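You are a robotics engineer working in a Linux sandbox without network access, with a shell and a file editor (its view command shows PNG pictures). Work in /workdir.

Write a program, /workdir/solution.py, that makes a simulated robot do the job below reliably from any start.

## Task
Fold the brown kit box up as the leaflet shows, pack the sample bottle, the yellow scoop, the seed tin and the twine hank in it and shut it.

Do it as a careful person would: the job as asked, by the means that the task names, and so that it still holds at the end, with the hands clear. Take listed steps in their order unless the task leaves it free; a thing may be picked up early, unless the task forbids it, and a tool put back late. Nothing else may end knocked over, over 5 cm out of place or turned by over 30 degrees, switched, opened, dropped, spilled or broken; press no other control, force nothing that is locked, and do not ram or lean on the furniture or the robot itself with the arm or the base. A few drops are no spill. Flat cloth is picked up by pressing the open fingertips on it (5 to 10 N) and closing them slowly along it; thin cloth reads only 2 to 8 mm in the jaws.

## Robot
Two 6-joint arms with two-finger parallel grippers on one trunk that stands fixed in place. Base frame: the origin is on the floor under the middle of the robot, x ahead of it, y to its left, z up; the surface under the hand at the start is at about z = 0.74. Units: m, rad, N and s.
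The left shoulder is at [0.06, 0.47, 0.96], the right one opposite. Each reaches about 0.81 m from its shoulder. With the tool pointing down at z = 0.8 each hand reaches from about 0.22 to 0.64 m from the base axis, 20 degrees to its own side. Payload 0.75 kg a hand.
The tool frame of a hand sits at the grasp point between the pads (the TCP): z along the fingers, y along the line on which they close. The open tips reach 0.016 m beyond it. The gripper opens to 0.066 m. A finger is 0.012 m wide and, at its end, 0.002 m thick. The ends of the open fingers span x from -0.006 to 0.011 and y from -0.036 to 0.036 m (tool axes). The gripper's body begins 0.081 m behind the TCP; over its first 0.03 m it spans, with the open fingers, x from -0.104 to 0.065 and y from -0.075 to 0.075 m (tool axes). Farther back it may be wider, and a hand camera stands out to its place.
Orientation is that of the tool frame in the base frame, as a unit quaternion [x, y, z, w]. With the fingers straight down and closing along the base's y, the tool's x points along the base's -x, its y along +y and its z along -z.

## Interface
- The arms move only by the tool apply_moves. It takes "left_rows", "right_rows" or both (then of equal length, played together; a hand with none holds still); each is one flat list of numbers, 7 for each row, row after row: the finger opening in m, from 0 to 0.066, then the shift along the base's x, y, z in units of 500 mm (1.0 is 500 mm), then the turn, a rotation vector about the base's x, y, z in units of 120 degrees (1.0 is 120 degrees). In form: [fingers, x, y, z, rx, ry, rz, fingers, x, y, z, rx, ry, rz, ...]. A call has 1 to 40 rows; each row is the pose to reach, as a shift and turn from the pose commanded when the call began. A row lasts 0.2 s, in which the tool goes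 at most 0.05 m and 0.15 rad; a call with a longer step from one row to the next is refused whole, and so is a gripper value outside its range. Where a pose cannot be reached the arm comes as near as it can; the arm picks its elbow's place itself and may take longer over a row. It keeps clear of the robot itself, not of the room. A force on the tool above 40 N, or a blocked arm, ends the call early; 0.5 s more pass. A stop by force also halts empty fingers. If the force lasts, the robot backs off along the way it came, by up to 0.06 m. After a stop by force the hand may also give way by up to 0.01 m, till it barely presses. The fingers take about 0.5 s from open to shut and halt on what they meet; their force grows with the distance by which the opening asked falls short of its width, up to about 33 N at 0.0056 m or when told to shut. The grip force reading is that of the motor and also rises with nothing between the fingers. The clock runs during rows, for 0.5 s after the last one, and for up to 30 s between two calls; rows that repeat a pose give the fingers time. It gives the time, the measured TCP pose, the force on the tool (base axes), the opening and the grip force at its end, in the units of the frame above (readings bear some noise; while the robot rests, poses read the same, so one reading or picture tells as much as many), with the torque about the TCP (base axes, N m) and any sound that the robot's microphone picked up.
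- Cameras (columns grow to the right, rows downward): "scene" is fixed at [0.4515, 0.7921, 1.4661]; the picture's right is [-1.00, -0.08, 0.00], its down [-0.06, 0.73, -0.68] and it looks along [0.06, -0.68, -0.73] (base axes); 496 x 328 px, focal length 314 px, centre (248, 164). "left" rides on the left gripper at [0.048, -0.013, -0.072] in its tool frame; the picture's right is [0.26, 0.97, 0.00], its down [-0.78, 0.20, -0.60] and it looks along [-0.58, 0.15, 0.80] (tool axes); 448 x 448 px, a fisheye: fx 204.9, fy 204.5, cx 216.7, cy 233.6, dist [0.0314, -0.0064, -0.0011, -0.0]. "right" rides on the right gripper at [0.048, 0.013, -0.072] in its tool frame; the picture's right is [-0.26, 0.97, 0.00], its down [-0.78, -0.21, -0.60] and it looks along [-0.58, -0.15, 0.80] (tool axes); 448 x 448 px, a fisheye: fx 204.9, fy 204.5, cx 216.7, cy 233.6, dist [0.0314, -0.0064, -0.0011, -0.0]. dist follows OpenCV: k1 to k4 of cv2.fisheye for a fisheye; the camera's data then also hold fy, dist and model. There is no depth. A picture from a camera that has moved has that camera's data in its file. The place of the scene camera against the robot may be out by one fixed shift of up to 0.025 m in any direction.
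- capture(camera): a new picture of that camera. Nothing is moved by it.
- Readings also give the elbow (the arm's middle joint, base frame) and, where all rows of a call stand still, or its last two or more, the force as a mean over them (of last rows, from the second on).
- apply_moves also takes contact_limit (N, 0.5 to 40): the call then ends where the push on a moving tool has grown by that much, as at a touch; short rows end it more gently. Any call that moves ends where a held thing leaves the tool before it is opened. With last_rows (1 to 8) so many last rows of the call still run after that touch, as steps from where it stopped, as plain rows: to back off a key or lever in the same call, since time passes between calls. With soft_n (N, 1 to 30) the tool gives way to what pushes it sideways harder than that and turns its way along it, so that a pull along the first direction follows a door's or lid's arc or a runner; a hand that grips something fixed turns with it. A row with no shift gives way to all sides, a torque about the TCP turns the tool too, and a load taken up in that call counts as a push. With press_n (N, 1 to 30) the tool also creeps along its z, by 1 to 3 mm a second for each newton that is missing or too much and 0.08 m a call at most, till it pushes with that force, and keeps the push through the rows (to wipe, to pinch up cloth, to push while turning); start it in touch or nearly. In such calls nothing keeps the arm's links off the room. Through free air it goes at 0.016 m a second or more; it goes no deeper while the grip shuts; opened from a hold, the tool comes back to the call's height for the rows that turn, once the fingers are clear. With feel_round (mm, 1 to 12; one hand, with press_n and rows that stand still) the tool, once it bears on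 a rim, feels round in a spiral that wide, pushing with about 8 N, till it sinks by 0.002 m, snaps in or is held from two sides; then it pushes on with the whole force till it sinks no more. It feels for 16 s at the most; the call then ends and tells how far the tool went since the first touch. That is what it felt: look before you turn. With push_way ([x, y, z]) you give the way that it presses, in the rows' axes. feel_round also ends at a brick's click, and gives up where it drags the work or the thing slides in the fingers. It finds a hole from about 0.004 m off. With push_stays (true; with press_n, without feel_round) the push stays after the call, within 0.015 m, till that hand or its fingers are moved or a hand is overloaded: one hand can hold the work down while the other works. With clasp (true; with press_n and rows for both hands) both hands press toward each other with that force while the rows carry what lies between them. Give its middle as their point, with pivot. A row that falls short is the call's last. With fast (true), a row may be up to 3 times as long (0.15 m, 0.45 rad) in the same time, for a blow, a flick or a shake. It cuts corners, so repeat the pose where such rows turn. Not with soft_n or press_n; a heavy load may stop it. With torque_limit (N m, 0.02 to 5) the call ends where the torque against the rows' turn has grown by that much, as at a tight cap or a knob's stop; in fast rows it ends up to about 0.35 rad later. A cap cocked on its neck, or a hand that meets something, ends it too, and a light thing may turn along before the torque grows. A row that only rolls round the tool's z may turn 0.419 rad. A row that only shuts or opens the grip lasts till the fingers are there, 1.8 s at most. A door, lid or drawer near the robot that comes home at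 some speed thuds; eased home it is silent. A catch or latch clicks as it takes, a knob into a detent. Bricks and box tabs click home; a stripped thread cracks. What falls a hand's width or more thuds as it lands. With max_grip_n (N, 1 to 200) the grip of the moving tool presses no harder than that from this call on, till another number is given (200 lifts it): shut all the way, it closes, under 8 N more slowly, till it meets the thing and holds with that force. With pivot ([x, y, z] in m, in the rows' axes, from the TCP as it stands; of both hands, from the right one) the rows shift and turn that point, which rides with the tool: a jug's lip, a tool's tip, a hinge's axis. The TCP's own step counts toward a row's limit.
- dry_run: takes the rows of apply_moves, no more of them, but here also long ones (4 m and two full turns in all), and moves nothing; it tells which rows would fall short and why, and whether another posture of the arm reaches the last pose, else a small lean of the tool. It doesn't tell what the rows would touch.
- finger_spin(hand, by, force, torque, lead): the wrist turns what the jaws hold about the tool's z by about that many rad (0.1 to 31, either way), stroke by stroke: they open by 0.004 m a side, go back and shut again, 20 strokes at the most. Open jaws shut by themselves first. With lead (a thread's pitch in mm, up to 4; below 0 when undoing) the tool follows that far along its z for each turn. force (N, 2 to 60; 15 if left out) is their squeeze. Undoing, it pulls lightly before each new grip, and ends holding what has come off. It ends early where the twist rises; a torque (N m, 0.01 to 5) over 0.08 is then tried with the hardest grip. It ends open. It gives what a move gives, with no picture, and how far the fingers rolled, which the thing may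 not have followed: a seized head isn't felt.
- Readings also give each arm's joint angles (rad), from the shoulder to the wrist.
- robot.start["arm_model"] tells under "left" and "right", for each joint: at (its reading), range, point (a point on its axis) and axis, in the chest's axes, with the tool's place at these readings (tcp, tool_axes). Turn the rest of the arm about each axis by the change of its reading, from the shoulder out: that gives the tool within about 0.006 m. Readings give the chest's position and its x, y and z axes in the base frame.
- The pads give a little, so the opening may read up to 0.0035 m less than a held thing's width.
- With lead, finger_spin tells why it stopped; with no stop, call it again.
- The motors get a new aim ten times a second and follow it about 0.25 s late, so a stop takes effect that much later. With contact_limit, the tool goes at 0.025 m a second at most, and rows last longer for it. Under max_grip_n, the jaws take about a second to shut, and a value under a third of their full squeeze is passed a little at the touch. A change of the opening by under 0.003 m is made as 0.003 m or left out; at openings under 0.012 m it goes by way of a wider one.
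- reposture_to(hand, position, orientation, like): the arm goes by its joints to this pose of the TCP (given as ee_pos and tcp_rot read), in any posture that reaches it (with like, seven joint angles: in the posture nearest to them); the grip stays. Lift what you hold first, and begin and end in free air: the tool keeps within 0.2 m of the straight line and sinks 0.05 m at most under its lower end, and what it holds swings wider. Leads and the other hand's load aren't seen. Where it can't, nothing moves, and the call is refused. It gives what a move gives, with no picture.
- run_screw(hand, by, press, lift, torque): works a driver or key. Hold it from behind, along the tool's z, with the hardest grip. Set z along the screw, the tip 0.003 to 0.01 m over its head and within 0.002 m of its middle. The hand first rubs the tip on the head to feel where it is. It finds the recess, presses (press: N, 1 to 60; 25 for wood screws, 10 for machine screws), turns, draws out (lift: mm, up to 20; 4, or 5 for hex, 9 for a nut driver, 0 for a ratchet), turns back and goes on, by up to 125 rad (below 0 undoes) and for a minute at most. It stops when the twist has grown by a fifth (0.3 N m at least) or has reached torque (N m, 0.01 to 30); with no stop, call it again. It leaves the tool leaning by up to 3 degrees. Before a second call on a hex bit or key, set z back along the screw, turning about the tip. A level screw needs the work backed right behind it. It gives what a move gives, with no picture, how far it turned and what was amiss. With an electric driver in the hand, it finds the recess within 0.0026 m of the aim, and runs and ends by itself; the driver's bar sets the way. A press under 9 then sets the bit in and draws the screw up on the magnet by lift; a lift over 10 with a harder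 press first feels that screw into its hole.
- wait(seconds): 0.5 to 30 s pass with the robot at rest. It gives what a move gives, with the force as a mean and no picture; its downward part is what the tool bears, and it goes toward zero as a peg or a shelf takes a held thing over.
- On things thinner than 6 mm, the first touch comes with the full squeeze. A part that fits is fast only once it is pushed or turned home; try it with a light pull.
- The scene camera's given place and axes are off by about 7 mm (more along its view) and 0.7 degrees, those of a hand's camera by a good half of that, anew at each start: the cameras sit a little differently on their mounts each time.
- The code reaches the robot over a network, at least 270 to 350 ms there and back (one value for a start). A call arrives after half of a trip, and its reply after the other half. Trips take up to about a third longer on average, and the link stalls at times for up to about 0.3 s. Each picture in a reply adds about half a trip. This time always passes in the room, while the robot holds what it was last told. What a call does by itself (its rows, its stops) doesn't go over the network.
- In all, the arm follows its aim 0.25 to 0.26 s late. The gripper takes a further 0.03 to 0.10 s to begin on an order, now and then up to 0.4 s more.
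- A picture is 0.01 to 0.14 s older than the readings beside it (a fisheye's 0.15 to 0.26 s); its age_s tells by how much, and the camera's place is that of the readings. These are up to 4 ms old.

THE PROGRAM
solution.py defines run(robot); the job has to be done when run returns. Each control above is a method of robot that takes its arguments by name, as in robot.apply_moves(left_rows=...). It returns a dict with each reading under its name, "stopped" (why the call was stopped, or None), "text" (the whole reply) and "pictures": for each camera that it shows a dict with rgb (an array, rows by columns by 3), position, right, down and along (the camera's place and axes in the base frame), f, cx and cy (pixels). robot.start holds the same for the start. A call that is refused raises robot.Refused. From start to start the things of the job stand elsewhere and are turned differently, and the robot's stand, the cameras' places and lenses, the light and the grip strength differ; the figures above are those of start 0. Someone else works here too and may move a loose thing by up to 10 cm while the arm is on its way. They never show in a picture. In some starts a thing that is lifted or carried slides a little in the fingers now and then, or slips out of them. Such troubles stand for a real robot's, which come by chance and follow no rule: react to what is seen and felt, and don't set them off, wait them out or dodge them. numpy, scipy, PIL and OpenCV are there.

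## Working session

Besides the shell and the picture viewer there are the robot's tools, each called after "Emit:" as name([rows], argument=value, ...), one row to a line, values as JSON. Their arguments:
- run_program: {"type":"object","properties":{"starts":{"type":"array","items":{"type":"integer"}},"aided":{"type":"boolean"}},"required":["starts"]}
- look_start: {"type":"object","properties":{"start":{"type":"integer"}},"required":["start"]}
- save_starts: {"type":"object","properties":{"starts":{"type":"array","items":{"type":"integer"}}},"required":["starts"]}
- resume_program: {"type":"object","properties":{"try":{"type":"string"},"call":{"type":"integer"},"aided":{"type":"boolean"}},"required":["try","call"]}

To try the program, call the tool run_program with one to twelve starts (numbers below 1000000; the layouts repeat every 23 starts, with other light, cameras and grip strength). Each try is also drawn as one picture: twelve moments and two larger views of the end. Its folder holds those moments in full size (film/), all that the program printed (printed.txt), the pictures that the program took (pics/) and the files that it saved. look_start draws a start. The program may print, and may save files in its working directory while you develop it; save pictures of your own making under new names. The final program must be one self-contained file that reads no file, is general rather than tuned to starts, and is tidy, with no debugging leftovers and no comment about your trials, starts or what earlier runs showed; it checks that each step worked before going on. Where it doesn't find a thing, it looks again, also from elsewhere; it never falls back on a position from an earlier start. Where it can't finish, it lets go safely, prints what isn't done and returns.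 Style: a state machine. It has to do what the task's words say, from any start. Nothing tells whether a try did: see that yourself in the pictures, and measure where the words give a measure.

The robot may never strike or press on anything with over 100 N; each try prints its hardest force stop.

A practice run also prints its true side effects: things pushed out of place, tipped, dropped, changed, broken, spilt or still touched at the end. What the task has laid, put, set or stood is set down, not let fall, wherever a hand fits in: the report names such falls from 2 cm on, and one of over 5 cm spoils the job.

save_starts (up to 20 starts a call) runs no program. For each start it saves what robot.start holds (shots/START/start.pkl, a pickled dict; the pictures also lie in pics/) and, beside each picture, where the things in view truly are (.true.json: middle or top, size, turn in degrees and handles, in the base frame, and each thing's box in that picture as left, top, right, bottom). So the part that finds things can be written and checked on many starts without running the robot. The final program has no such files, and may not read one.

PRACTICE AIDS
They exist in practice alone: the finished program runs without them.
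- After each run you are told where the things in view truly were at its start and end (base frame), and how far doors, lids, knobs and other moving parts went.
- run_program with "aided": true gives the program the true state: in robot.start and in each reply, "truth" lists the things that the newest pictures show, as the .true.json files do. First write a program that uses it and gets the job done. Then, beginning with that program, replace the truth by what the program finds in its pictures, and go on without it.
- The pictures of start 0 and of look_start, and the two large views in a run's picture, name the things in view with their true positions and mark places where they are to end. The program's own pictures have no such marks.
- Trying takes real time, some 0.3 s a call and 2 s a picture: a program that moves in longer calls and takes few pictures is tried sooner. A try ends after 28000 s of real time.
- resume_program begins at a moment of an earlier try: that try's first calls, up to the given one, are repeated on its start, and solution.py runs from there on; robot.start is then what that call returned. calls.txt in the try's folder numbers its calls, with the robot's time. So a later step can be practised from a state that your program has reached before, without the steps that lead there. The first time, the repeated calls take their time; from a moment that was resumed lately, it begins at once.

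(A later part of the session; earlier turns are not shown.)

```bash
cd /workdir && cat src/d_fold.py
```

```text
# ------------------------------------------------------------------------------------------------ folding
SIDES, WINGS = ('right side', 'left side'), ('right wing', 'left wing')
FRONT_EARS, BACK_EARS = ('right front ear', 'left front ear'), ('right back ear', 'left back ear')

# A fold's crease and length; the squeeze, the inward push and the angle to bend it to, each for the first lift and
# for later ones; the angle that it should keep, and how far from the crease the fingertip presses at most.
Fold = namedtuple('Fold', 'hinge out length squeeze inward end keep far')
FOLDS = {'inner': Fold((0, -109.5), (0, -1), 46.5, (12, 9), (12, 8), (55, 60), 16, 20),
         'front': Fold((0, -66.5), (0, -1), 46, (11, 9), (11, 7), (42, 88), 35, 26),
         'flap': Fold((30, 232.5), (0, 1), 35, (14, 7), (13, 7), (46, 92), 36, 40),
         **{n: Fold(PANELS[n].hinge, PANELS[n].out, 43.5, (10.5, 6), (7, 6), (42, 140), 62, 26) for n in SIDES},
         **{n: Fold(PANELS[n].hinge, PANELS[n].out, 34.2, (11, 6), (7, 6), (42, 164), 85, 38) for n in WINGS}}
PP = dict(lever=40, most=36, gap=44, depth=23, end=102, N=21, N2=18, N3=15, w=0.0006, b=0.3)


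def bend(box, name):
    """A fold's angle; the inner wall's counts with that of the narrow wall top on which it hangs."""
    return box[name] + (box['top'] if name == 'inner' else 0)


def kept(angle):
    """The angle that a crease springs back to."""
    return max(0, 0.58 * angle - 6.5)


def stepped(openings, last):
    """The jaws only make steps of over 3 mm, so an opening is kept till the next differs by that much."""
    out = []
    for opening in openings:
        last = opening if abs(opening - last) > 3.1 else last
        out.append(last)
    return out


def pinch_reach(cut):
    return [cut.aim((-u, z), tilt, gap) for u, z, tilt, gap in
            ((18, 60, 0, 66), (18, 3, -3, 66), (18, 3, 18, 58), (22, 3, 34, 48), (45, 3, 50, 28))]


def ease(cell, centres, yaws, name):
    """How well the left arm works at a fold, for boxes at these places: up to 1, and under 0 where it cannot."""
    fold, shoulder = FOLDS[name], complex(*cell.left.shoulder[:2])
    hinge, out = centres + spin(yaws) * complex(*fold.hinge), spin(yaws) * complex(*fold.out)
    edge, wrist, radius = hinge + out * (fold.length + 4), hinge - out * 170, abs(hinge - shoulder)
    across = np.degrees(abs(np.angle(out / (hinge - shoulder))))
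    return np.min([(radius - 300) / 90, (560 - radius) / 70, (hinge.real - 310) / 20, (545 - hinge.imag) / 20,
                   (across - 52) / 35, 0.3 + (165 - across) / 45, (edge.real - 305) / 15, (545 - edge.imag) / 15,
                   (575 - abs(wrist - shoulder)) / 70, (abs(wrist - shoulder) - 240) / 50, (wrist.real - 270) / 30,
                   (660 - wrist.real) / 30, np.ones_like(radius)], 0)


def arrange(cell, names):
    """Moves the box, if need be, to where one of these folds can be worked well, and tells which."""
    box = cell.box
    has_wall = max(box[side] for side in SIDES) > 60

    def margin(name, centre, yaw):
        cuts = (Section(*FOLDS[name][:2], facing, centre, yaw) for facing in (1, -1))
        return max(cell.left.margin(pinch_reach(cut)) for cut in cuts)

    x, y, turn = (a.ravel() for a in np.meshgrid(np.arange(330, 570, 10), np.arange(160, 530, 10),
                                                 np.arange(-175, 176, 5) if has_wall else 0))
    centres, yaws = np.r_[box.centre, x + 1j * y], box.yaw + np.r_[0, turn]
    eases = np.array([ease(cell, centres, yaws, name) for name in names])
    merit = eases.max(0) + 0.3 * (eases.min(0) > 0.6) - abs(yaws - box.yaw) / 600 - abs(centres - box.centre) / 1000
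    merit[0] += 0.4 if has_wall or max(box[side] for side in SIDES) < 8 else 1
    order = np.argsort(-merit)[:12000]
    order = order[(order == 0) | cell.has_room(centres[order], yaws[order])]
    for k in [*order[:150], *order[150:6000:15], 0]:
        name = names[eases[:, k].argmax()]
        if margin(name, centres[k], yaws[k]) < (0.14 if k else 0.06):
            continue
        if k and has_wall:
            plan = cell.plan_carry(centres[k], yaws[k])
            if plan is None:
                continue
            cell.carry(*plan)
        elif k:
            cell.drag(centres[k])
        return name
    raise Trouble('no place where the fold can be reached')


class Pinch:
    """Folds a panel up with the left hand: one fingertip presses on the card inside the crease, the other finger
    bites the panel's edge, and the hand rolls about the first."""
    Row = namedtuple('Row', 'angle tilt gap')
    FLAT = 9
    skews = {}  # for each fold, how much more the hand seems to be tilted than it is

    def __init__(self, cell, name):
        self.cell, self.hand, self.box, self.name, self.fold = cell, cell.left, cell.box, name, FOLDS[name]
        self.cut = cell.section(*self.fold[:2], pinch_reach)
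        self.depth, self.tilt, self.skew, self.rows = 0, 0, self.skews.get(name.replace('front', 'inner'), 0), []

    @property
    def angle(self):
        return bend(self.box, self.name)

    def outline(self, angle):
        """The panel's outer face; the front wall's includes the wall top."""
        links = [(43, angle), (7, angle + self.box['top'])] if self.name == 'front' else [(self.fold.length, angle)]
        joint, points = np.array([0, 1.5]), []
        for length, a in links:
            points += [joint + heading(a) * s + heading(a - 90) * 1.5 for s in np.linspace(0, length, int(length) + 2)]
            joint = joint + heading(a) * length
        return np.array(points)

    def room(self, far):
        return min(OPEN - 2.7 - self.outline(min(self.angle, 90))[:, 0].max(), far)

    def row(self, angle, tilt):
        face = self.outline(angle) + [self.depth, -3]
        touched = face @ heading(tilt + 90) > -0.3
        touched[-1] = True
        return self.Row(angle, tilt, (face @ heading(tilt))[touched].max())

    def lean(self, angle, bite):
        """The tilt at which the panel's edge lies so far up the outer finger."""
        edge = self.outline(min(angle, 110))[-1] + [self.depth, -3]
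        tilt = bearing(edge) - math.degrees(math.asin(min(bite / np.linalg.norm(edge), 1))) + max(0, angle - 110) * 0.6
        return min(tilt, 50, max(12, bearing(self.outline(angle)[-10] + [self.depth, -3])) if angle > 100 else 50)

    def aim(self, tilt, gap, z=3, **how):
        return self.cut.aim((-self.depth, z), tilt + self.skew, gap, **how)

    def level(self, gap):
        """The tilt at which the outer fingertip just clears the table while the inner one stands on the card."""
        return -math.degrees((THICK - 0.45) / gap)

    def hover(self, far):
        hand, box = self.hand, self.box

        def above():
            self.cut.follow(box)
            self.depth, height = self.room(far), max(25, self.outline(self.angle)[-1, 1] + 15)
            if self.name == 'front':
                edge = wall_point(box['front'], box['top'], box['inner'], 42)
                self.depth, height = min(self.depth, 58 - max(edge[0], 0)), max(edge[1] + 25, 70)
            return self.aim(0, OPEN, height)

        self.cell.approach(hand, above)
        way = [above(), self.aim(0, OPEN, 9 + 21 * sin(self.angle) * (self.name == 'front'))]
        self.depth = self.room(far)
        hand.go(*way, self.aim(0, OPEN, 8, rows=1 + 3 * (self.name == 'front')), speed=14)

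    def land(self, far):
        self.cut.follow(self.box)
        self.depth, self.tilt, self.rows = self.room(far), self.level(OPEN) + 1.2, []
        self.hand.go(self.aim(self.tilt, OPEN, 8), self.aim(self.tilt, OPEN), self.aim(self.tilt, OPEN, down=16, rows=2),
                     HOLD, speed=8)
        self.cell.look(self.hand)
        self.cut.follow(self.box)
        u, z = self.cut.tips(self.hand)[0]
        if abs(z - 3) > 6 or u > -5:
            raise Trouble('the fingertip missed the card')
        self.depth = -u
        self.anchor(OPEN)

    def anchor(self, gap):
        """Takes the inner fingertip's place as the pivot. Where it has drifted, it has taken the box along."""
        hand, cut, before = self.hand, self.cut, self.cut.origin
        tip = hand.fingertips()[::cut.facing][0]
        hand.displace(tip - hand.aim.p - hand.aim.R @ (TIPS - [0, cut.facing * gap / 2, 0]))
        cut.origin = tip + cut.out * self.depth - UP * THICK
        if self.rows and not self.cell.pin:
            self.box.moved(self.box.centre + complex(*(cut.origin - before)[:2]), self.box.yaw, 3)

    def rock(self, tip, span):
        """Stands on one fingertip, and tells how high that seems to be."""
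        point = (-self.depth, THICK) if tip == INNER else (OPEN - self.depth, 0)
        self.hand.go(self.cut.aim(point, self.skew + self.level(OPEN) - tip * span, OPEN, tip, down=14, rows=3), HOLD)
        return self.cut.tips(self.hand)[tip == OUTER][1], self.cut.tilt(self.hand)

    def feel_table(self):
        """Rocks from the card to the table: the heights at which the fingertips touch tell the hand's true tilt."""
        for span in (1.4,) if self.name in self.skews else (4, 1.2):
            rise, turn = np.subtract(self.rock(OUTER, span), self.rock(INNER, span))
            self.skew = self.skews[self.name] = math.degrees((rise + THICK) / (OPEN + 170 * math.radians(turn)))

    def bite(self):
        """Shuts on the edge of a panel that lies nearly flat, as low down as can be. Tells whether it has hold."""
        hand, fold, edge = self.hand, self.fold, self.outline(max(self.angle, 0))[:, 0].max()
        gap = min(self.depth + edge, OPEN - 3.1)
        if self.name != 'front':
            self.feel_table()
            hand.go(self.aim(self.level(gap), gap, down=PP['N'], inward=fold.inward[0], rows=2), HOLD)
            self.tilt = 2 * self.level(gap) + self.skew - self.cut.tilt(hand)
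        hand.go(self.aim(self.tilt, gap, down=PP['N'], inward=fold.inward[0]), Aim(grip=gap - 9), HOLD, grip_n=fold.squeeze[0])
        if hand.squeeze < 0.6 * fold.squeeze[0] or hand.gap - edge < 1:
            return False
        self.depth = hand.gap - edge + 1
        self.anchor(hand.gap + 1)
        return True

    def roll_up(self, start, angles):
        """Rolls through these angles, the jaws asked to shut further than the panel lets them."""
        fold, (first, bite, extra) = self.fold, start
        rows = [self.row(a, self.lean(a, bite + np.clip((a - 55) * 0.12, 0, max(0, 14 - bite)))
                         + extra * max(0, 1 - (a - first) / 70)) for a in angles]
        deep = first > self.FLAT
        grips = stepped([min(row.gap - (np.interp(row.angle, [65, 100], [6, 3]) if deep else 11), self.hand.aim.grip)
                         for row in rows], self.hand.aim.grip)
        downs = np.interp(angles, [20, 55, 90], [PP['N'], PP['N2'], PP['N3']])
        aims = [self.aim(row.tilt, row.gap, grip=grip, down=down, inward=np.interp(row.angle, [130, 160], [fold.inward[deep], 1.5]))
                for row, grip, down in zip(rows, grips, downs)]
        self.hand.go(aims[0], *([Aim(rows=3)] if deep and not self.rows else []), *aims[1:], grip_n=fold.squeeze[deep])
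        self.rows += rows
        self.anchor(rows[-1].gap)

    def lift(self):
        """Bends the panel as far as its bite allows: a flat one only so far that it can be taken deeper next time."""
        first = max(0, float(self.angle))
        bite = self.outline(first)[-1, 1]
        start = first, bite, max(self.tilt - self.lean(first, bite), -20) if first < 60 else 0
        end = self.fold.end[first > self.FLAT]
        angles = [first - 2.5 * (first > 12)]
        while angles[-1] < end:
            angles.append(min(end, angles[-1] + (2.5 if angles[-1] < min(first + 25, 50) else 4.5 if angles[-1] < 70 else 7)))
        for stage in np.split(angles[1:], np.searchsorted(angles[1:], [a for a in (22, 56, 85, 115) if first + 8 < a < end - 12])):
            self.roll_up(start, stage)
            if first <= self.FLAT and self.hand.squeeze < 3 and stage[-1] < end:
                self.rows = []
                break
        return first > self.FLAT

    def lower(self):
        """Lets the panel back slowly, for one that snaps back loses its fold; then opens."""
        tilt, gap = self.cut.tilt(self.hand) - self.skew, self.hand.gap
        rows = [row for row in self.rows if not self.hand.unsure or row.tilt < tilt - 1]
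        rest = kept(rows[-1].angle) if rows else 0
        rows = [row for row in rows[-2::-1] if row.angle > rest - 2]
        rows = [row for k, row in enumerate(rows) if row.angle > 70 or row.angle < rest + 8 or k % 2]
        grips = stepped([max(row.gap - 3, gap - 4) for row in rows], self.hand.aim.grip)
        way = [self.aim(row.tilt, row.gap, grip=grip, down=10, inward=np.clip((row.angle - rest) / 4, 0, 2.5))
               for row, grip in zip(rows, grips)]
        tilt, gap = rows[-1][1:] if rows else (tilt, gap)
        level = self.level(OPEN)
        self.hand.go(*way, self.aim(tilt, gap, grip=gap + 5, down=4, rows=2),
                     self.aim(max(level, tilt - 8), min(OPEN, gap + 16), 6, rows=2),
                     self.aim(level, OPEN, 8, rows=2), *([HOLD] if rest < 30 else []), grip_n=FULL_GRIP)
        self.box.doubt(self.name, 0 if rest < 70 else 10, max(rest + 20, self.angle + 5))
        self.box.loosen([0, 1, 5], [4, 4, 2])
        return rest

    def leave(self):
        height = self.outline(90)[-1, 1] + 18 + 42 * (self.name == 'front')
        self.hand.go(self.aim(0, OPEN, height), self.cut.aim((-55, height + 65), 0, OPEN, MIDDLE), HOLD, speed=35)
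        self.cell.look(self.hand)

    def fold_up(self):
        self.hover(self.fold.far)
        for _ in range(6):
            self.land(self.fold.far)
            if self.angle <= self.FLAT and not self.bite():
                gap = self.hand.gap
                self.hand.go(self.aim(self.tilt, gap, grip=gap + 3, rows=2), self.aim(self.tilt, gap, 9, grip=gap + 3),
                             self.aim(0, OPEN, 9, rows=2), grip_n=FULL_GRIP)
                continue
            try:
                done = self.lift()
            except Stopped:
                done = True
            self.lower()
            if done or self.hand.unsure:
                break
            self.cell.look(self.hand)
            if self.angle > self.fold.keep + 3:
                break
        self.leave()

    def press_flat(self, peak):
        """Bends a side wall right over and presses it down to this angle, so that it springs back only till upright.
        That takes a firm push near its edge, for its ears stand on the card and have to give way."""
        hand, cut = self.hand, self.cut
        self.hover(55)
        self.land(55)
        first, lever = self.angle, min(PP['lever'], 0.82 * self.depth)

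        def pressed(angle):
            tip = heading(angle) * lever + heading(angle - 90) * 1.5 + [self.depth, -4]
            return self.Row(angle, bearing(tip), np.linalg.norm(tip))

        def follow(rows, downs, bear):
            grips = stepped([row.gap - 1.5 for row in rows[::-1]], 99)[::-1]
            hand.go(*(self.aim(row.tilt, row.gap, grip=grip, down=down, inward=0.2 * down, bear=bear)
                      for row, grip, down in zip(rows, grips, np.linspace(*downs, len(rows)))), HOLD)
            self.rows += rows

        rows = [self.row(a, min(self.tilt + (a - first + 3) * 0.9, pressed(131).tilt)) for a in np.linspace(first - 3, 131, 12)]
        with suppress(Stopped):
            for part in (rows[:6], rows[6:]):
                follow(part, (14, 14), INNER)
                self.anchor(part[-1].gap)
            down = 24
            follow([pressed(a) for a in np.linspace(133, 146, 5)], (16, down), 0)
            for angle in (150, 154, 158, peak, peak):
                more = np.clip(PP['most'] - np.linalg.norm(hand.force), -3, 6)
                follow([pressed(angle)] * 2, (down + more / 2, down + more), 0.8)
                down += more
        self.lower()
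        for ear in ('front ear', 'back ear'):
            self.box.doubt(self.name.replace('side', ear), -55, 3)
        self.leave()

    def curl(self):
        """Creases the narrow wall top rather than the inner wall that hangs on it. The outer finger scoops the inner
        wall up as far as it has been bent before; then the hand rolls with the jaws still, which draws on the edge."""
        hand, cut, gap = self.hand, self.cut, PP['gap']

        def beyond(z):
            cut.follow(self.box)
            return cut.aim((self.outline(self.angle)[-1, 0] + 5, z), -20, gap, OUTER)

        self.cell.approach(hand, lambda: beyond(55))
        self.depth = PP['depth']
        edge = np.array([gap - self.depth, 40])
        hand.go(beyond(55), beyond(6), cut.aim(edge - heading(70) * 36, -20, gap, OUTER, inward=5, down=2, rows=7),
                self.aim(0, gap, inward=5, down=4, rows=4), self.aim(0, gap, inward=5, down=15, rows=2), HOLD)
        self.cell.look(hand)
        cut.follow(self.box)
        self.depth = -cut.tips(hand)[0][0]
        if not 12 < self.depth < 38:
            raise Trouble('the fingertip missed the front wall')
        self.anchor(gap)
        self.rows = [self.row(PP['end'], 50)]
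        gap = self.rows[0].gap
        tilts = np.linspace(0, 50, 15)
        hand.go(*(self.aim(tilt, gap, grip=gap - 1.5, down=16, inward=5) for tilt in (0, 0, *tilts)), HOLD)
        self.anchor(gap)
        hand.go(*(self.aim(tilt, gap, grip=gap - 1.5, down=10, inward=2.5) for tilt in tilts[::-2]),
                self.aim(0, min(OPEN, self.depth + 40), down=6, rows=6), self.aim(0, OPEN, 8, rows=2))
        self.box.doubts['inner'] = [{'top': top, 'inner': inner} for top in np.arange(14, 62, 3.5) for inner in (2, 18)]
        self.box.loosen([0, 1, 5], [4, 4, 2])
        self.leave()


def turn_ear(cell, name):
    """Takes an ear of an upright side by its faces and turns it well past square, so that it stays square."""
    hand, box = cell.left, cell.box
    sx, sy = np.sign(PANELS[name].hinge)
    first, side = box[name], box[PANELS[name].parent]

    def aim(angle, facing, grip, up=0, rows=1):
        along = np.array([-sx * sin(angle), sy * cos(angle), 0])
        lean = 38 / math.tan(math.radians(np.interp(angle, [min(first, 69), 70], [side, 89])))
        point = box.world(np.array([sx * (101.5 + lean), sy * 63.3, 29 + up]) + along * 35)
        return aim_at(point, tool_axes(facing * box.direction(along), -UP), grip=grip, rows=rows)

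    def farthest(facing):
        angles = np.arange(first, 164, 4)
        margins = [hand.margin([aim(a, facing, 0) for a in np.linspace(first, end, 5)]) for end in angles]
        return max([-99] + [a for a, margin in zip(angles, margins) if margin > 0.05])

    facing = max((1, -1), key=farthest)
    end = min(163, farthest(facing) + 2)
    if end < first + 20:
        raise Trouble('the ear is out of the wrist\'s reach')
    hand.travel(aim(first, facing, 26, 35), cell.headroom())
    cell.look(hand)
    first, rest = box[name], kept(end) + 3.5
    hand.go(aim(first, facing, 26, 35), aim(first, facing, 26), aim(first, facing, 0, rows=2), Aim(rows=3), speed=16, grip_n=12)
    if not 0.8 < hand.gap < 7:
        raise Trouble('the ear is not in the jaws')
    box.doubt(name, first, rest + 20)
    there, back = (np.linspace(a, b, int(abs(b - a) / 8) + 2) for a, b in ((first, end), (end, rest)))
    hand.go(*(aim(a, facing, 0) for a in there), HOLD, turn=0.14)
    hand.go(*(aim(a, facing, 0) for a in back), aim(rest, facing, 20, rows=3), aim(rest, facing, 20, 35), HOLD,
            turn=0.14, grip_n=FULL_GRIP)
    cell.look(hand)


def wall_point(front, top, inner, s):
    """A point on the inner wall's outer face, s from its crease, in the front wall's section."""
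    whole = front + top + inner
    return [0, 1.5] + heading(front) * 43 + heading(front + top) * 7 + heading(whole) * s + heading(whole - 90) * 1.5


ROLLED = {'front': 89, 'top': 80, 'inner': 98}
LOCKED = {'front': 90, 'top': 85, 'inner': 94, **dict.fromkeys(SIDES + FRONT_EARS, 89.5)}


class RollOver:
    """Stands the front wall up with the outer fingertip, sweeps the inner wall over the ears with the other, and
    brings its tabs home."""

    def __init__(self, cell):
        self.cell, self.hand, self.box = cell, cell.left, cell.box
        self.cut = cell.section((0, -66.5), (0, -1), lambda cut: [
            cut.aim(point, tilt, gap, OUTER) for point, tilt, gap in (((50, 95), 0, 66), ((3, 38), -60, 50), ((2, 5), 3, 10))])
        self.inward, self.down = 7, 2.5

    def aim(self, point, tilt, gap, bear=OUTER, more_in=0, more_down=0, **how):
        return self.cut.aim(point, tilt, gap, OUTER, inward=self.inward + more_in, down=self.down + more_down, bear=bear, **how)

    def trim(self, point, tilt, gap, bear=OUTER):
        """Corrects the pushes by how the wall stands and by the fingertip's height."""
        tip = self.cut.tips(self.hand)[1]
        self.inward += np.clip(0.45 * (87 - bearing(tip - [1.5, 1.5])), -3, 3)
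        self.down += np.clip(0.6 * (tip[1] - point[1]), -4, 4)
        self.hand.go(self.aim(point, tilt, gap, bear))

    def sweep(self):
        hand, box, cut, aim = self.hand, self.box, self.cut, self.aim

        def outside(z):
            cut.follow(box)
            reach = [wall_point(box['front'], box['top'], box['inner'], s)[0] for s in (0, 40)]
            return cut.aim((max(43 * cos(box['front']) + 2, *reach) + 8, z), 0, OPEN, OUTER)

        self.cell.approach(hand, lambda: outside(100))
        low = 43 * sin(box['front']) - 7
        hand.go(outside(100), outside(low))
        touch = cut.aim((low / math.tan(math.radians(box['front'])) + 3, low), 0, OPEN, OUTER, inward=1)
        hand.go(touch, aim((3, 37), 0, OPEN, rows=8), HOLD, speed=8)
        self.trim((3, 37), 0, OPEN)
        hand.go(aim((3, 38), -60, OPEN), HOLD)
        self.trim((3, 38), -60, OPEN)
        hand.go(aim((3, 38), -60, 38, rows=3))
        self.inward, self.down = self.inward - 1, self.down + 4
        hand.go(aim((3, 37), -35, 38, more_down=-2), aim((2.2, 36), -16, 39, 0), HOLD, speed=8)
        self.trim((2.2, 36), -16, 39, 0)
        self.inward, self.down = self.inward - 2, self.down + 2
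        hand.go(aim((2.2, 32), -6, 35, -0.4), aim((2.2, 26), 0, 29, -0.6, rows=3), HOLD, speed=8)
        self.trim((2.2, 26), 0, 29, -0.6)
        hand.go(aim((2.2, 21), 2, 20, -0.6, -1, grip=17, rows=3), aim((2.2, 19), 3, 11, -0.4, -2, -1, grip=0, rows=4), HOLD,
                grip_n=FULL_GRIP)

    def squeeze_home(self):
        """The tabs stand on the base short of their slots: a squeeze at the wall's foot pushes them in."""
        def aim(z, tilt, gap, inward, down, bear=-0.4, **how):
            return self.cut.aim((2.2, z), tilt, gap, OUTER, inward=inward, down=down, bear=bear, **how)

        self.hand.go(aim(self.cut.tips(self.hand)[1][1], 2, 27, 3, 2, rows=4), aim(3, 2, 27, 3, 12, rows=4), HOLD)
        self.hand.go(aim(3, 3, 27, 2, 5, rows=2), aim(3, 3, 18, -3, 3, grip=13, rows=3),
                     aim(3, 4, 10, -6, 3, INNER, grip=0, rows=4), HOLD)

    def seat(self):
        """The tabs hang over their slots: one fingertip holds the inner wall while the other presses on the ridge."""
        hand, cut, clicks = self.hand, self.cut, self.cell.clicks
        u, z = cut.tips(hand)[0]

        def aim(way, swing, rise, lean, gap=OPEN, outward=8, down=1, back=0, up=0, rows=1):
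            level = cos(swing) * cut.out + sin(swing) * way * cut.along
            normal = sin(swing) * cut.out - cos(swing) * way * cut.along
            jaws, square = cos(rise) * level + sin(rise) * UP, sin(rise) * level - cos(rise) * UP
            x = cos(lean) * normal - sin(lean) * square
            low = cut.origin + (u - back) * cut.out + (z + up) * UP - 5.1 * way * cut.along
            high, R = low + gap * jaws - 5.1 * x, tool_axes(-way * x, cos(lean) * square + sin(lean) * normal)
            p, hold, press = high - jaws * gap / 2 - R @ TIPS, (outward + down / 6) * cut.out, -down * (UP + cut.out / 6)
            return Aim(p, R, gap, rows, np.r_[hold + press, cross(low - p, hold) + cross(high - p, press)])

        over, on = (math.degrees(math.asin((height - z) / OPEN)) for height in (58, 49))
        swing = [(0, 0, 0), (0, 20, 0), (10, over - 3, 2), (30, over, 7), (50, over, 12), (66, over, 16), (76, over, 19)]
        way = max((1, -1), key=lambda way: hand.margin([aim(way, *angles) for angles in swing + [(84, 30, 19)]]))
        hand.go(aim(way, 0, 0, 0, 9, rows=2), aim(way, 0, 0, 0, rows=8), HOLD)
        hand.go(*(aim(way, *angles) for angles in swing[1:]), HOLD)
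        turn = 76 + np.clip((cut.tips(hand)[1][0] + 3.5) / 0.9, -12, 12)
        hand.go(aim(way, turn, over, 19), HOLD)
        try:
            for down in (8, 20, 30):
                if self.cell.clicks == clicks:
                    hand.go(aim(way, turn, on, 19, down=down, up=-down / 12, rows=3), HOLD)
        except Stopped:
            pass
        hand.go(aim(way, turn, on + 2, 19, outward=2, down=0, rows=4), aim(way, turn, over, 19, OPEN, 0, 0, 25, rows=3),
                aim(way, turn, 20, 0, OPEN, 0, 0, 25, 60), HOLD)

    def roll(self):
        hand, box, clicks = self.hand, self.box, self.cell.clicks
        try:
            self.sweep()
            if hand.gap > 13:
                self.squeeze_home()
            elif self.cell.clicks == clicks:
                self.seat()
            if hand.gap < 40:
                p, R = hand.pose()
                hand.go(Aim(p, R, 30, 4), Aim(p + UP * 20, R, 50, 3))
        finally:
            box.doubt('inner', 45, 130)
            sprung = [dict(choice, front=a) for choice in box.doubts['inner'][::3] for a in (38, 46, 54, 62)]
            box.doubts = {'front': [ROLLED] + sprung * (self.cell.clicks == clicks)}
            box.loosen([0, 1, 5], [5, 5, 2])
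        hand.travel(self.cut.aim((-15, 110), 0, OPEN, MIDDLE), self.cell.headroom())
        self.cell.look(hand)


def press_ridge(cell):
    """Presses on the rolled front wall till its tabs click."""
    hand, box, clicks = cell.left, cell.box, cell.clicks
    cut = cell.section((0, -63), (1, 0), lambda cut: [cut.aim((0, 46), 0, OPEN, MIDDLE)])

    def on(z, **how):
        cut.follow(box)
        return cut.aim((0, z), 0, OPEN, MIDDLE, **how)

    cell.approach(hand, lambda: on(85))
    hand.go(on(60), on(47, down=4), speed=10)
    try:
        for down in (12, 20, 27):
            if cell.clicks == clicks:
                hand.go(on(46, down=down, rows=2), HOLD)
    except Stopped:
        pass
    hand.go(on(48, rows=3), on(90), HOLD)
    cell.look(hand)
```

```bash
cd /workdir && cat src/g_job.py && cat src/z_dev.py
```

```text
# ------------------------------------------------------------------------------------------------ the job
class Job:
    """A state machine. Each state looks whether its step is done; if so it names the next state, else it works at the
    step once more and names itself. After trouble the hands are freed, the box is found again and the state goes on."""
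    PATIENCE = 22

    def __init__(self, robot):
        self.cell = Cell(robot)
        self.box, self.packer = self.cell.box, Packer(self.cell)
        self.visits, self.tries = Counter(), Counter()
        self.clicks_before_roll = 0

    def lacking(self, names, limits):
        """Those of these creases that are not bent far enough; less is asked of one that has been worked more often."""
        return [name for name in names if self.box[name] < limits[min(self.tries[name], len(limits) - 1)]]

    def turn_ears(self, ears):
        """Works on the first ear that is not in yet, and tells whether there was one."""
        out = self.lacking(ears, (79, 79, 79, 70))
        if out:
            self.cell.hold_down(BY_FLAP)
            self.tries[out[0]] += 1
            turn_ear(self.cell, out[0])
        return bool(out)

    def find_things(self):
        """find the blank and the goods board"""
        cell = self.cell
        cell.right.reposture(Aim(np.array([330, -310.0, 970]), DOWNWARD))
        cell.left.reposture(Aim(np.array([400, 260.0, 950]), about_z(-0.4) @ DOWNWARD))
        cell.look(cell.left, search=(170, 180, 14))
        cell.board = find_board(cell)
        return self.raise_sides

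    def raise_sides(self):
        """fold both sides up"""
        low = self.lacking(SIDES, (180, 83, 80, 78, 74))
        if not low:
            return self.turn_front_ears
        name = arrange(self.cell, [name for name in low if self.box[name] > 8] or low)
        if self.box[name] < FOLDS[name].keep:
            Pinch(self.cell, name).fold_up()
        elif Pinch(self.cell, name).press_flat(33 + 4 * self.tries[name]):
            self.tries[name] += 1
        return self.raise_sides

    def turn_front_ears(self):
        """fold the front ears in"""
        return self.turn_front_ears if self.turn_ears(FRONT_EARS) else self.raise_front

    def raise_front(self):
        """fold the front wall up"""
        if self.box['front'] >= FOLDS['front'].keep:
            return self.roll_over
        self.cell.hold_down(BY_FLAP)
        creased = bend(self.box, 'inner') >= FOLDS['inner'].keep or self.box['front'] > 10
        Pinch(self.cell, 'front' if creased else 'inner').fold_up()
        return self.raise_front

    def roll_over(self):
        """roll the inner wall over the ears till its tabs click"""
        cell, box = self.cell, self.box
        if box['front'] > 76:
            if cell.clicks > self.clicks_before_roll or self.tries['ridge'] > 2:
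                box.lock(LOCKED)
                return self.turn_back_ears
            self.tries['ridge'] += 1
            press_ridge(cell)
        elif box['front'] < FOLDS['front'].keep - 4:
            return self.raise_front
        else:
            cell.hold_down(BY_FLAP)
            self.clicks_before_roll = cell.clicks
            RollOver(cell).roll()
        return self.roll_over

    def turn_back_ears(self):
        """fold the back ears in"""
        return self.turn_back_ears if self.turn_ears(BACK_EARS) else self.raise_wings

    def raise_wings(self):
        """fold the lid's wings up"""
        self.cell.let_go()
        low = self.lacking(WINGS, (85, 85, 84, 83, 82, 80, 78))
        if not low:
            return self.raise_flap
        name = arrange(self.cell, [name for name in low if self.box[name] > 8] or low)
        self.tries[name] += 1
        Pinch(self.cell, name).fold_up()
        return self.raise_wings

    def raise_flap(self):
        """fold the lid's flap up"""
        if self.box['flap'] >= FOLDS['flap'].keep:
            return self.raise_back
        self.cell.hold_down(BY_RIDGE)
        Pinch(self.cell, 'flap').fold_up()
        return self.raise_flap

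    def raise_back(self):
        """fold the back wall up"""
        if self.box['back'] >= 24:
            self.cell.let_go()
            return self.pack
        self.cell.hold_down(BY_RIDGE)
        raise_back(self.cell)
        return self.raise_back

    def pack(self):
        """pack the goods"""
        if len(self.packer.packed) == len(GOODS) and self.packer.all_in():
            return self.shut_lid
        self.packer.move_one()
        return self.pack

    def shut_lid(self):
        """shut the lid"""
        if slope(self.box) < 3:
            return None
        if slope(self.box) > 45:
            self.cell.hold_down(BY_RIDGE)
        Shutting(self.cell).shut()
        return self.shut_lid

    def recover(self, trouble):
        cell = self.cell
        for _ in range(3):
            try:
                cell.rise(cell.left)
                if isinstance(trouble, Lost) or not cell.pin:
                    cell.park(cell.right)
                return cell.survey()
            except Trouble as again:
                trouble = again

    def run(self):
        state = self.find_things
        while state:
            self.visits[state.__name__] += 1
            if self.visits[state.__name__] > self.PATIENCE:
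                print(f'Not done: could not {state.__doc__}, nor what follows it.')
                break
            try:
                state = state()
            except Trouble as trouble:
                self.recover(trouble)
        for arm in (self.cell.left, self.cell.right):
            try:
                self.cell.park(arm)
            except Trouble:
                print(f'The {arm.name} hand could not be parked.')


def run(robot):
    Job(robot).run()


# ---- dev shim
import pickle,sys,time,traceback
np.set_printoptions(precision=1,suppress=True,linewidth=200)
_O=open('out.txt','w');_D=open('det.txt','w');LOG=[];TRUE={};SAID={};OPT={}
def det(*a,**k): print(*a,file=_D,flush=True,**k)
def log(*a): det(*a);print(*a,file=_O,flush=True)
TR={'front':'front wall','top':'wall top','inner':'inner wall','back':'back wall','lid':'lid','flap':'lid flap',**{n:n.replace('wing','lid wing') for n in PANELS if ' ' in n}}
def short(k): return ''.join(w[0] for w in k.split()) if ' ' in k else {'front':'F','top':'T','inner':'I','back':'B','lid':'L'}.get(k,k)
def take(r):
    names=[t['name'] for t in r.get('truth') or []]
    for t in r.get('truth') or []: TRUE[t['name'].replace('brown kit box ','')]=t
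    if 'brown kit box' not in names and 'brown kit box inside top' in names:
        t=TRUE['inside top'];y=np.radians(t['yaw']);TRUE['brown kit box']=dict(centre=[t['centre'][0]+0.0015*np.sin(y),t['centre'][1]-0.0015*np.cos(y),0],yaw=t['yaw'],tilt=t.get('tilt',0))
class Tap:
    def __init__(s,r): s.r=r;s.n=0;s.start=r.start;s.Refused=r.Refused;take(r.start)
    def __getattr__(s,k):
        def f(**a):
            if CELL[0].reply['clock']>OPT.get('cap',1700): raise SystemError('time cap')
            s.n+=1;r=getattr(s.r,k)(**a);take(r);s.last=r
            for l in r['text'].split('\n'):
                if not l.startswith(('clock','left','right','chest','stops so')) and k!='capture': (det if 'held thing' in l else log)('  !',l[:90])
            return r
        return f
def who(): return next(f.name for f in traceback.extract_stack()[::-1] if f.name not in('who','go','move','_move','look','glance','_observe','observe','travel','approach','_w'))
_view=Cell.view
def _v(s,arm):
    v=_view(s,arm);v.rec=dict(cam=arm.name,pic=v.lens,last={k:x for k,x in s.reply.items() if k not in('pictures','truth','text')},truth=s.robot.last.get('truth'),tag=who(),mount=s.mounts[arm],n=s.robot.n);LOG.append(v.rec);return v
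Cell.view=_v
_obs=Box.observe
def truth(): return {k:TRUE[w]['now'] for k,w in TR.items() if w in TRUE}
def _observe(s,views,search,rocking=False):
    rec=views[0].rec;rec.update(tag=who(),x0=s.x.copy(),P0=s.P.copy(),doubts=dict(s.doubts),search=search,rocking=rocking,count=len(views),seen={a.name:p for a,p in s.seen_from.items()});t0=time.process_time();msg=''
    try: _obs(s,views,search,rocking)
    except Lost: msg='LOST';raise
    finally:
        rec['x']=s.x.copy();now=truth();b=TRUE.get('brown kit box');e=''
        if b:
            d=s.centre-complex(*b['centre'][:2])*1000;e=f"d{d.real:.0f},{d.imag:.0f},{wrap(s.yaw-b['yaw']):.0f} t{b['tilt']}"
        else: now={k:s[k] for k in TR}
        ch=[f'{short(k)}={a:.0f}'+(f'({s[k]-a:+.0f})' if abs(s[k]-a)>3.5 else '') for k,a in now.items() if abs(a-SAID.get(k,0))>2.5 or abs(s[k]-a)>6];SAID.update(now)
        det(f" #{len(LOG)-1} {rec['tag']} {msg} {s.centre.real:.0f},{s.centre.imag:.0f},{wrap(s.yaw):.0f} {e}",*ch,f'{time.process_time()-t0:.1f}s')
Box.observe=_observe
_mv=Rig.move
def _move(s,paths,**k):
    try: _mv(s,paths,**k)
    finally:
        for a in paths:
            if who() in OPT.get('quiet',()): continue
            tips=[s.box.local(p) for p in a.fingertips()];e=a.pose()[0]-a.aim.p
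            det(f"   c{s.robot.n} {who()} {a.name[0]}",*[f'{t[0]:.0f},{t[1]:.0f},{t[2]:.{int(t[2]<5)}f}' for t in tips],f"e{np.linalg.norm(e):.0f} F{np.linalg.norm(a.reading('contact_force')):.0f}/{a.reading('contact_force')[2]:.0f} g{a.gap:.1f}/{a.aim.grip:.0f}/{a.squeeze:.0f}",*([f'{short(k)}={x:.0f}' for k,x in truth().items() if k in('back','lid','flap')]+[OPT['lid']()] if OPT.get('lid') else []),OPT.get('more',str)())
Rig.move=_move
def wrapped(owner,name):
    f=getattr(owner,name) if owner else globals()[name]
    def _w(*a,**k):
        c=CELL[0];t0=c.reply['clock'];n0=c.robot.n;before=dict(SAID);msg=''
        try: return f(*a,**k)
        except Trouble as t: msg=f'TROUBLE {t}'[:60];raise
        finally:
            what=getattr(a[0],'name','') or ' '.join(x for x in a[1:] if isinstance(x,str))
            if name in('fold_up','press_flat'): r=a[0].cut.origin-c.left.shoulder;what+=f' psi{abs(wrap(bearing(r)-bearing(a[0].cut.out))):.0f} r{np.hypot(*r[:2]):.0f}'
            if name in('squeeze','tuck','press','take_over'): before={k:x for k,x in before.items() if k not in('back','lid','flap')}
            if name=='put': msg+=inbox() if c.box.centre is not None and job_in_box(a) else ''
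            if name=='squeeze': what+=f' {a[1]:.0f},{a[2]:.0f} p{a[0].push:.1f}'
            if name=='put': what+=' '+a[2].name[0]+str(tuple(a[3])).replace(' ','')
            if c.robot.n>n0 or msg: (det if name in('squeeze','hold_down','search') and not msg else log)(f"{name} {what} c{n0} t{t0:.0f}+{c.reply['clock']-t0:.0f}",*[f'{short(k)}={x:.0f}'+(f'({c.box[k]-x:+.0f})' if abs(c.box[k]-x)>3.5 else '') for k,x in SAID.items() if abs(x-before.get(k,0))>2.5],msg)
    setattr(owner,name,_w) if owner else globals().__setitem__(name,_w)
for o,n in ((Pinch,'fold_up'),(Pinch,'press_flat'),(None,'turn_ear'),(RollOver,'roll'),(None,'press_ridge'),(Cell,'carry'),(Cell,'drag'),(Cell,'hold_down'),(Cell,'survey'),(Packer,'put'),(Packer,'search'),(None,'raise_back'),(Shutting,'push_over'),(Shutting,'take_over'),(Shutting,'squeeze'),(Shutting,'tuck'),(Shutting,'press')): wrapped(o,n)
_rec=Job.recover
def _recover(s,t): log('RECOVER',str(t)[:50]);_rec(s,t)
Job.recover=_recover
CELL=[]
def good_err(name,place):
    t=TRUE.get(name)
    if not t: return ''
    d=(place.centre-complex(*t['centre'][:2])*1000);return f"d{d.real:.0f},{d.imag:.0f},{wrap(place.yaw-t['yaw']):.0f} z{t['centre'][2]*1000:.0f} t{t.get('tilt')}"
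_find=Thing.find
def _w(s,view,eye,near,reach,turn=180):
    l,p=_find(s,view,eye,near,reach,turn);name=next((n for n,g in GOODS.items() if g is s),'goods board')
    view.rec.setdefault('finds',[]).append((name,eye,tuple(near),reach,turn,l,tuple(p)));det(f" #{len(LOG)-1} {who()} {name[-6:]} {l:.2f} {p.centre.real:.0f},{p.centre.imag:.0f},{p.yaw:.0f},{p.floor:.0f} r{reach}",good_err(name,p));return l,p
Thing.find=_w
def inbox():
    b=TRUE.get('brown kit box');out=[]
    for n in GOODS:
        if n in TRUE and b:
            t=TRUE[n];d=(complex(*t['centre'][:2])-complex(*b['centre'][:2]))*1000/spin(b['yaw']);out.append(f"{n[-4:]}:{d.real:.0f},{d.imag:.0f},{t['centre'][2]*1000-740:.0f},{wrap(2*(t['yaw']-b['yaw']))/2:.0f}")
    return ' '.join(out)
def job_in_box(a): return a[1] in a[0].places and a[0].places[a[1]].floor==TABLE+THICK
def setup(job): pass
def run(robot):
    job=Job(Tap(robot));CELL.append(job.cell)
    try: setup(job);job.run()
    except Exception: log(traceback.format_exc()[-700:])
    log('end',f"t{job.cell.reply['clock']:.0f}",*[f'{short(k)}={x:.0f}' for k,x in SAID.items() if abs(x)>3],inbox())
    pickle.dump(LOG,open('log.pkl','wb'))
```

```bash
cd /workdir && cat src/c_cell.py
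```

```text
# ------------------------------------------------------------------------------------------------ the work place
NEARBY, ANYWHERE = (24, 10, 4), (130, 50, 10)  # searches for the box: reach, turn and step
INNER, MIDDLE, OUTER = -1, 0, 1

# Where on the box the right hand holds it down, leaning by how much and reaching how far, and where the box then lies.
Hold = namedtuple('Hold', 'spot tilt reach centre yaw')
BY_FLAP, BY_RIDGE = Hold((0, 250, 3), 38, 712, 440 + 345j, 156), Hold((30, -63, 46), 44, 692, 380 + 205j, -16)


class Section:
    """The upright plane across a crease, in which the jaws close: u runs outward from the crease, and z up. The
    camera's side of the hand faces one way or the other along the crease; a tilt leans the hand's top inward."""

    def __init__(self, at, out, facing, centre, yaw):
        self.at, self.local_out, self.facing = at, out, facing
        self.place(centre, yaw)

    def place(self, centre, yaw):
        origin, out = centre + spin(yaw) * complex(*self.at), spin(yaw) * complex(*self.local_out)
        self.origin, self.out = np.array([origin.real, origin.imag, TABLE]), np.array([out.real, out.imag, 0])
        self.along = cross(UP, self.out) * self.facing

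    def follow(self, box):
        self.place(box.centre, box.yaw)

    def aim(self, point, tilt, gap, tip=INNER, grip=None, down=0, inward=0, rows=1, bear=None):
        """Puts a fingertip on the point (u, z) when the jaws are `gap` apart, and pushes with it, or with the point
        `bear` between the two tips."""
        R = tool_axes(self.along, self.out * sin(tilt) - UP * cos(tilt))
        on, through = (TIPS + [0, self.facing * side * gap / 2, 0] for side in (tip, tip if bear is None else bear))
        return aim_at(self.origin + self.out * point[0] + UP * point[1], R, on, gap if grip is None else grip, rows,
                      -UP * down - self.out * inward, through)

    def tips(self, arm):
        """Where the inner and the outer fingertip are."""
        return [np.array([(p - self.origin) @ self.out, p[2] - self.origin[2]]) for p in arm.fingertips()[::self.facing]]

    def tilt(self, arm):
        z = arm.pose()[1][:, 2]
        return bearing((-z[2], z @ self.out))


class Cell(Rig):
    """The robot together with what it knows of the things before it."""

    def __init__(self, robot):
        super().__init__(robot)
        self.box, self.board, self.mounts = Box(), None, {}

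    def view(self, arm):
        view = View(arm, self.robot.capture(camera=arm.name)['pictures'][arm.name])
        if arm not in self.mounts:
            self.mounts[arm] = view.mount_error()
        view.lever = view.lever + self.mounts[arm]
        return view

    def look(self, *arms, search=NEARBY, rocking=False):
        self.box.observe([self.view(arm) for arm in arms], search, rocking)
        for arm in arms:
            arm.correct(*self.box.errors(arm, self.box.x))

    def headroom(self):
        """The height at which a hand passes over the box."""
        return TABLE + max(85, self.box.rim()[:, 2].max() + 38)

    def clear_height(self, arm):
        """The same, but lower for a hand that is on the near side of the lid."""
        behind = self.box.local(arm.aim.p)[1] > 60 and arm is self.left
        return self.headroom() if behind else TABLE + 95

    def off_board(self, points):
        """How far points lie outside the goods board; under 0 on it."""
        local = (points - self.board.centre) / spin(self.board.yaw)
        return np.maximum(abs(local.real) - 125, abs(local.imag) - 95)

    def section(self, at, out, path):
        """The section of a crease, facing the way in which the left hand best follows a path on it."""
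        return self.left.easiest([Section(at, out, facing, self.box.centre, self.box.yaw) for facing in (1, -1)], path)

    def approach(self, arm, aim):
        """Goes to an aim that is worked out from the box's place, looks, and goes again if the box is elsewhere."""
        for _ in range(3):
            arm.travel(aim(), self.headroom())
            self.look(arm)
            if np.linalg.norm(aim().p - arm.aim.p) < 20:
                return
        raise Trouble('the box does not stay where it is')

    def lookout(self, arm, centre):
        """A pose high up, from which a hand's camera has a good view of a place."""
        way = centre - complex(*arm.shoulder[:2])
        spot = complex(*arm.shoulder[:2]) + way / abs(way) * np.clip(abs(way) - 40, 300, 480)
        height = max(930, self.headroom() if arm is self.left else 0)
        return Aim(np.array([spot.real, spot.imag, height]), about_z(np.angle(way)) @ DOWNWARD, OPEN)

    def overlook(self, arm, centre):
        aim = self.lookout(arm, centre)
        arm.travel(aim, aim.p[2])

    def take_over(self, arm):
        """Gets the other hand out of the way, if it is near the middle."""
        other = self.left if arm is self.right else self.right
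        if other.aim.p[1] * -other.side < 290:
            self.park(other)

    def survey(self, search=ANYWHERE):
        """Finds the box from high above, from up to three places."""
        box, left = self.box, self.left
        middle = box.centre + spin(box.yaw) * 40j
        for aside in (0, -50 + 80j, 40 - 70j):
            self.overlook(left, middle + aside)
            try:
                box.loosen([0, 1, 5], [8, 8, 4])
                return self.look(left, search=search)
            except Lost:
                for name in list(PANELS)[1:]:
                    if box[name] > 10 and box.loose[NUMBER[name]] and name != 'top' and name not in box.doubts:
                        box.loosen([6 + NUMBER[name]], 8)
        raise Lost('the box is not to be found')

    def park(self, arm):
        self.rise(arm)
        arm.reposture(Aim(np.array([330, -310 * arm.side, max(970, self.headroom() + 20)]), DOWNWARD))

    def rise(self, arm):
        """Lets go and lifts a hand clear; a slanting hand rights itself on the way as far as it has to."""
        if arm is self.right:
            self.pin = None
        p, R = arm.aim.p, arm.aim.R
        upright = turned(cross(R[:, 2], -UP) * 0.3) @ R
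        back = unit((arm.shoulder - p) * [1, 1, 0])
        for way in ([Aim(p, R, min(OPEN, arm.gap + 22), 4), Aim(np.r_[p[:2], max(p[2], self.headroom())], R)],
                    [Aim(p + UP * 15, R, min(OPEN, arm.gap + 22), 3),
                     Aim(np.r_[(p + back * 40)[:2], max(p[2], self.headroom())], upright)]):
            if arm.margin(way) > -0.06:
                with suppress(Trouble):
                    return arm.go(*way, HOLD, speed=16, grip_n=FULL_GRIP)
        arm.reposture(self.lookout(arm, complex(*p[:2])))

    # The right hand holds the card down, leaning toward its shoulder for reach.
    def slanted(self, point, tilt, down=0, up=0, rows=1):
        away = unit((point - self.right.shoulder) * [1, 1, 0])
        R = tool_axes(-away * cos(tilt) - UP * sin(tilt), away * sin(tilt) - UP * cos(tilt))
        return aim_at(point + UP * up, R, TIPS + [5.1, 0, 0], 30, rows, -UP * down)

    def hold_down(self, hold):
        if self.pin:
            return
        right, box, spot, tilt = self.right, self.box, hold.spot, hold.tilt
        self.bring(*self.station(hold))
        self.take_over(right)
        if right not in self.mounts:
            right.go(Aim(grip=OPEN))
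            self.view(right)
        right.reposture(self.slanted(box.world(spot), tilt, up=70))
        right.go(self.slanted(box.world(spot), tilt, up=40), HOLD)
        self.look(right)
        point = box.world(spot)
        pin = self.slanted(point, tilt, down=19, rows=4)
        right.go(self.slanted(point, tilt, up=40), self.slanted(point, tilt), pin, Aim(rows=3), speed=12)
        self.pin = pin
        if np.linalg.norm(right.pose()[0] - pin.p) > 16:
            self.let_go()
            raise Trouble('the right hand missed the card')

    def let_go(self):
        if self.pin:
            self.right.go(self.pin._replace(load=np.zeros(6)))
            self.park(self.right)

    # Moving the box to where the hands can work on it.
    def has_room(self, centres, yaws):
        rim = self.box.rim()[::2]
        points = centres[:, None] + spin(yaws)[:, None] * (rim[:, 0] + 1j * rim[:, 1])
        return ((points.real.max(1) < 660) & (points.real.min(1) > 200) & (points.imag.min(1) > 20)
                & (self.off_board(points).min(1) > 14))

    def drag(self, to):
        """Slides the flat blank under two fingertips."""
        left, box = self.left, self.box
        cut = self.section((0, 0), (1, 0), lambda cut: [cut.aim((0, 3), 0, 40, MIDDLE)])

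        def touch(z, **how):
            cut.follow(box)
            return cut.aim((0, z), 0, 40, MIDDLE, **how)

        self.approach(left, lambda: touch(45))
        press, way = touch(3, down=8, rows=2), np.array([(to - box.centre).real, (to - box.centre).imag, 0])
        left.go(touch(15), touch(3), press, press._replace(p=press.p + way + unit(way) * 8), HOLD, speed=16)
        left.go(Aim(press.p + way, press.R, rows=2), Aim(press.p + way + UP * 70, press.R, OPEN), HOLD)
        box.moved(to, box.yaw, 8)
        self.look(left)

    def sweep(self, to, yaw):
        """The places by which the box slides and turns to a new one, keeping off the board and the far side."""
        box, rim = self.box, self.box.rim()
        rim = rim[:, 0] + 1j * rim[:, 1]
        start, end = box.centre + spin(box.yaw) * 50j, to + spin(yaw) * 50j
        places = []
        for f in np.linspace(0, 1, max(3, int(abs(yaw - box.yaw) / 10), int(abs(to - box.centre) / 25)) + 1):
            turn = box.yaw + (yaw - box.yaw) * f
            centre = start + (end - start) * f - spin(turn) * 50j
            if 0 < f < 1:
                centre -= max(0, (centre + spin(turn) * rim).real.max() - 660)
                while self.off_board(centre + spin(turn) * rim).min() < 14:
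                    centre += 5j
            places.append((centre, turn))
        return places

    def plan_carry(self, to, yaw):
        """The side wall to take the box by, as a function that gives the hand's aims, and the places on the way."""
        places, plans = self.sweep(to, yaw), []
        deep = 20 if self.box.loose[NUMBER['front']] else 28
        for name, facing, lean in product(SIDES, (1, -1), (0.7, 0.2)):
            def hold(place, up, gap, rows=1, panel=PANELS[name], facing=facing, angle=self.box[name], lean=lean):
                cut = Section((panel.hinge[0], 25), panel.out, facing, *place)
                return cut.aim(heading(angle) * (deep + up) + [0, 1.5], (angle - 90) * lean, gap, MIDDLE, rows=rows)
            if self.box[name] > 60:
                path = [hold(places[0], 42, 0), *(hold(place, 0, 0) for place in places), hold(places[-1], 42, 0)]
                if min(aim.p[0] for aim in path) > 280 and self.left.margin(path) > 0.08:
                    rolls = [self.left.joints_for(aim)[5] for aim in (path[0], path[-1])]
                    plans.append((max(np.abs(rolls)) + 0.3 * abs(rolls[0] - self.left.q[5]) - lean, hold))
        return (min(plans, key=lambda plan: plan[0])[1], places) if plans else None

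    def carry(self, hold, places):
        left, box = self.left, self.box
        self.approach(left, lambda: hold((box.centre, box.yaw), 42, 36))
        here = box.centre, box.yaw
        if abs(box.centre - places[0][0]) > 30:
            raise Trouble('the box has been moved')
        left.go(hold(here, 0, 36), hold(here, 0, 0, 3), HOLD, speed=12)
        if not 0.5 < left.gap < 6:
            raise Trouble('the side wall is not in the jaws')
        box.moved(*places[-1], 6)
        left.go(hold(here, 0, 0, 2), *(hold(place, 0, 0) for place in places[1:]), Aim(rows=1),
                hold(places[-1], 0, 36, 3), hold(places[-1], 42, 36), HOLD, speed=22)
        self.look(left)

    def bring(self, to, yaw):
        """Slides the box to a place, turning it by way of another where the wrist cannot do it at once."""
        box = self.box
        for _ in range(4):
            turn = wrap(yaw - box.yaw)
            if abs(turn) < 6 and abs(box.centre - to) < 14:
                return
            self.let_go()
            turns = turn, turn - math.copysign(360, turn)
            stages = [(to, t) for t in turns] + [(complex(x, y), t / 2) for t in turns
                                                 for x in (440, 400, 480) for y in (360, 320, 400)]
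            plan = next(filter(None, (self.plan_carry(centre, box.yaw + t) for centre, t in stages)), None)
            if plan is None:
                break
            self.carry(*plan)
        raise Trouble('the box cannot be brought into place')

    def station(self, hold):
        """The free place nearest to a hold's own at which the right hand reaches its spot."""
        x, y, turn = (a.ravel() for a in np.meshgrid(np.arange(-30, 61, 10), np.arange(-20, 91, 5), np.arange(-15, 16, 5)))
        centres, yaws = hold.centre + x + 1j * y, hold.yaw + turn
        reach = abs(centres + spin(yaws) * complex(*hold.spot[:2]) - complex(*self.right.shoulder[:2]))
        cost = np.hypot(x, y) + 2 * abs(turn) + 4 * (reach - hold.reach).clip(0) + 1e3 * ~self.has_room(centres, yaws)
        return centres[cost.argmin()], yaws[cost.argmin()]
```

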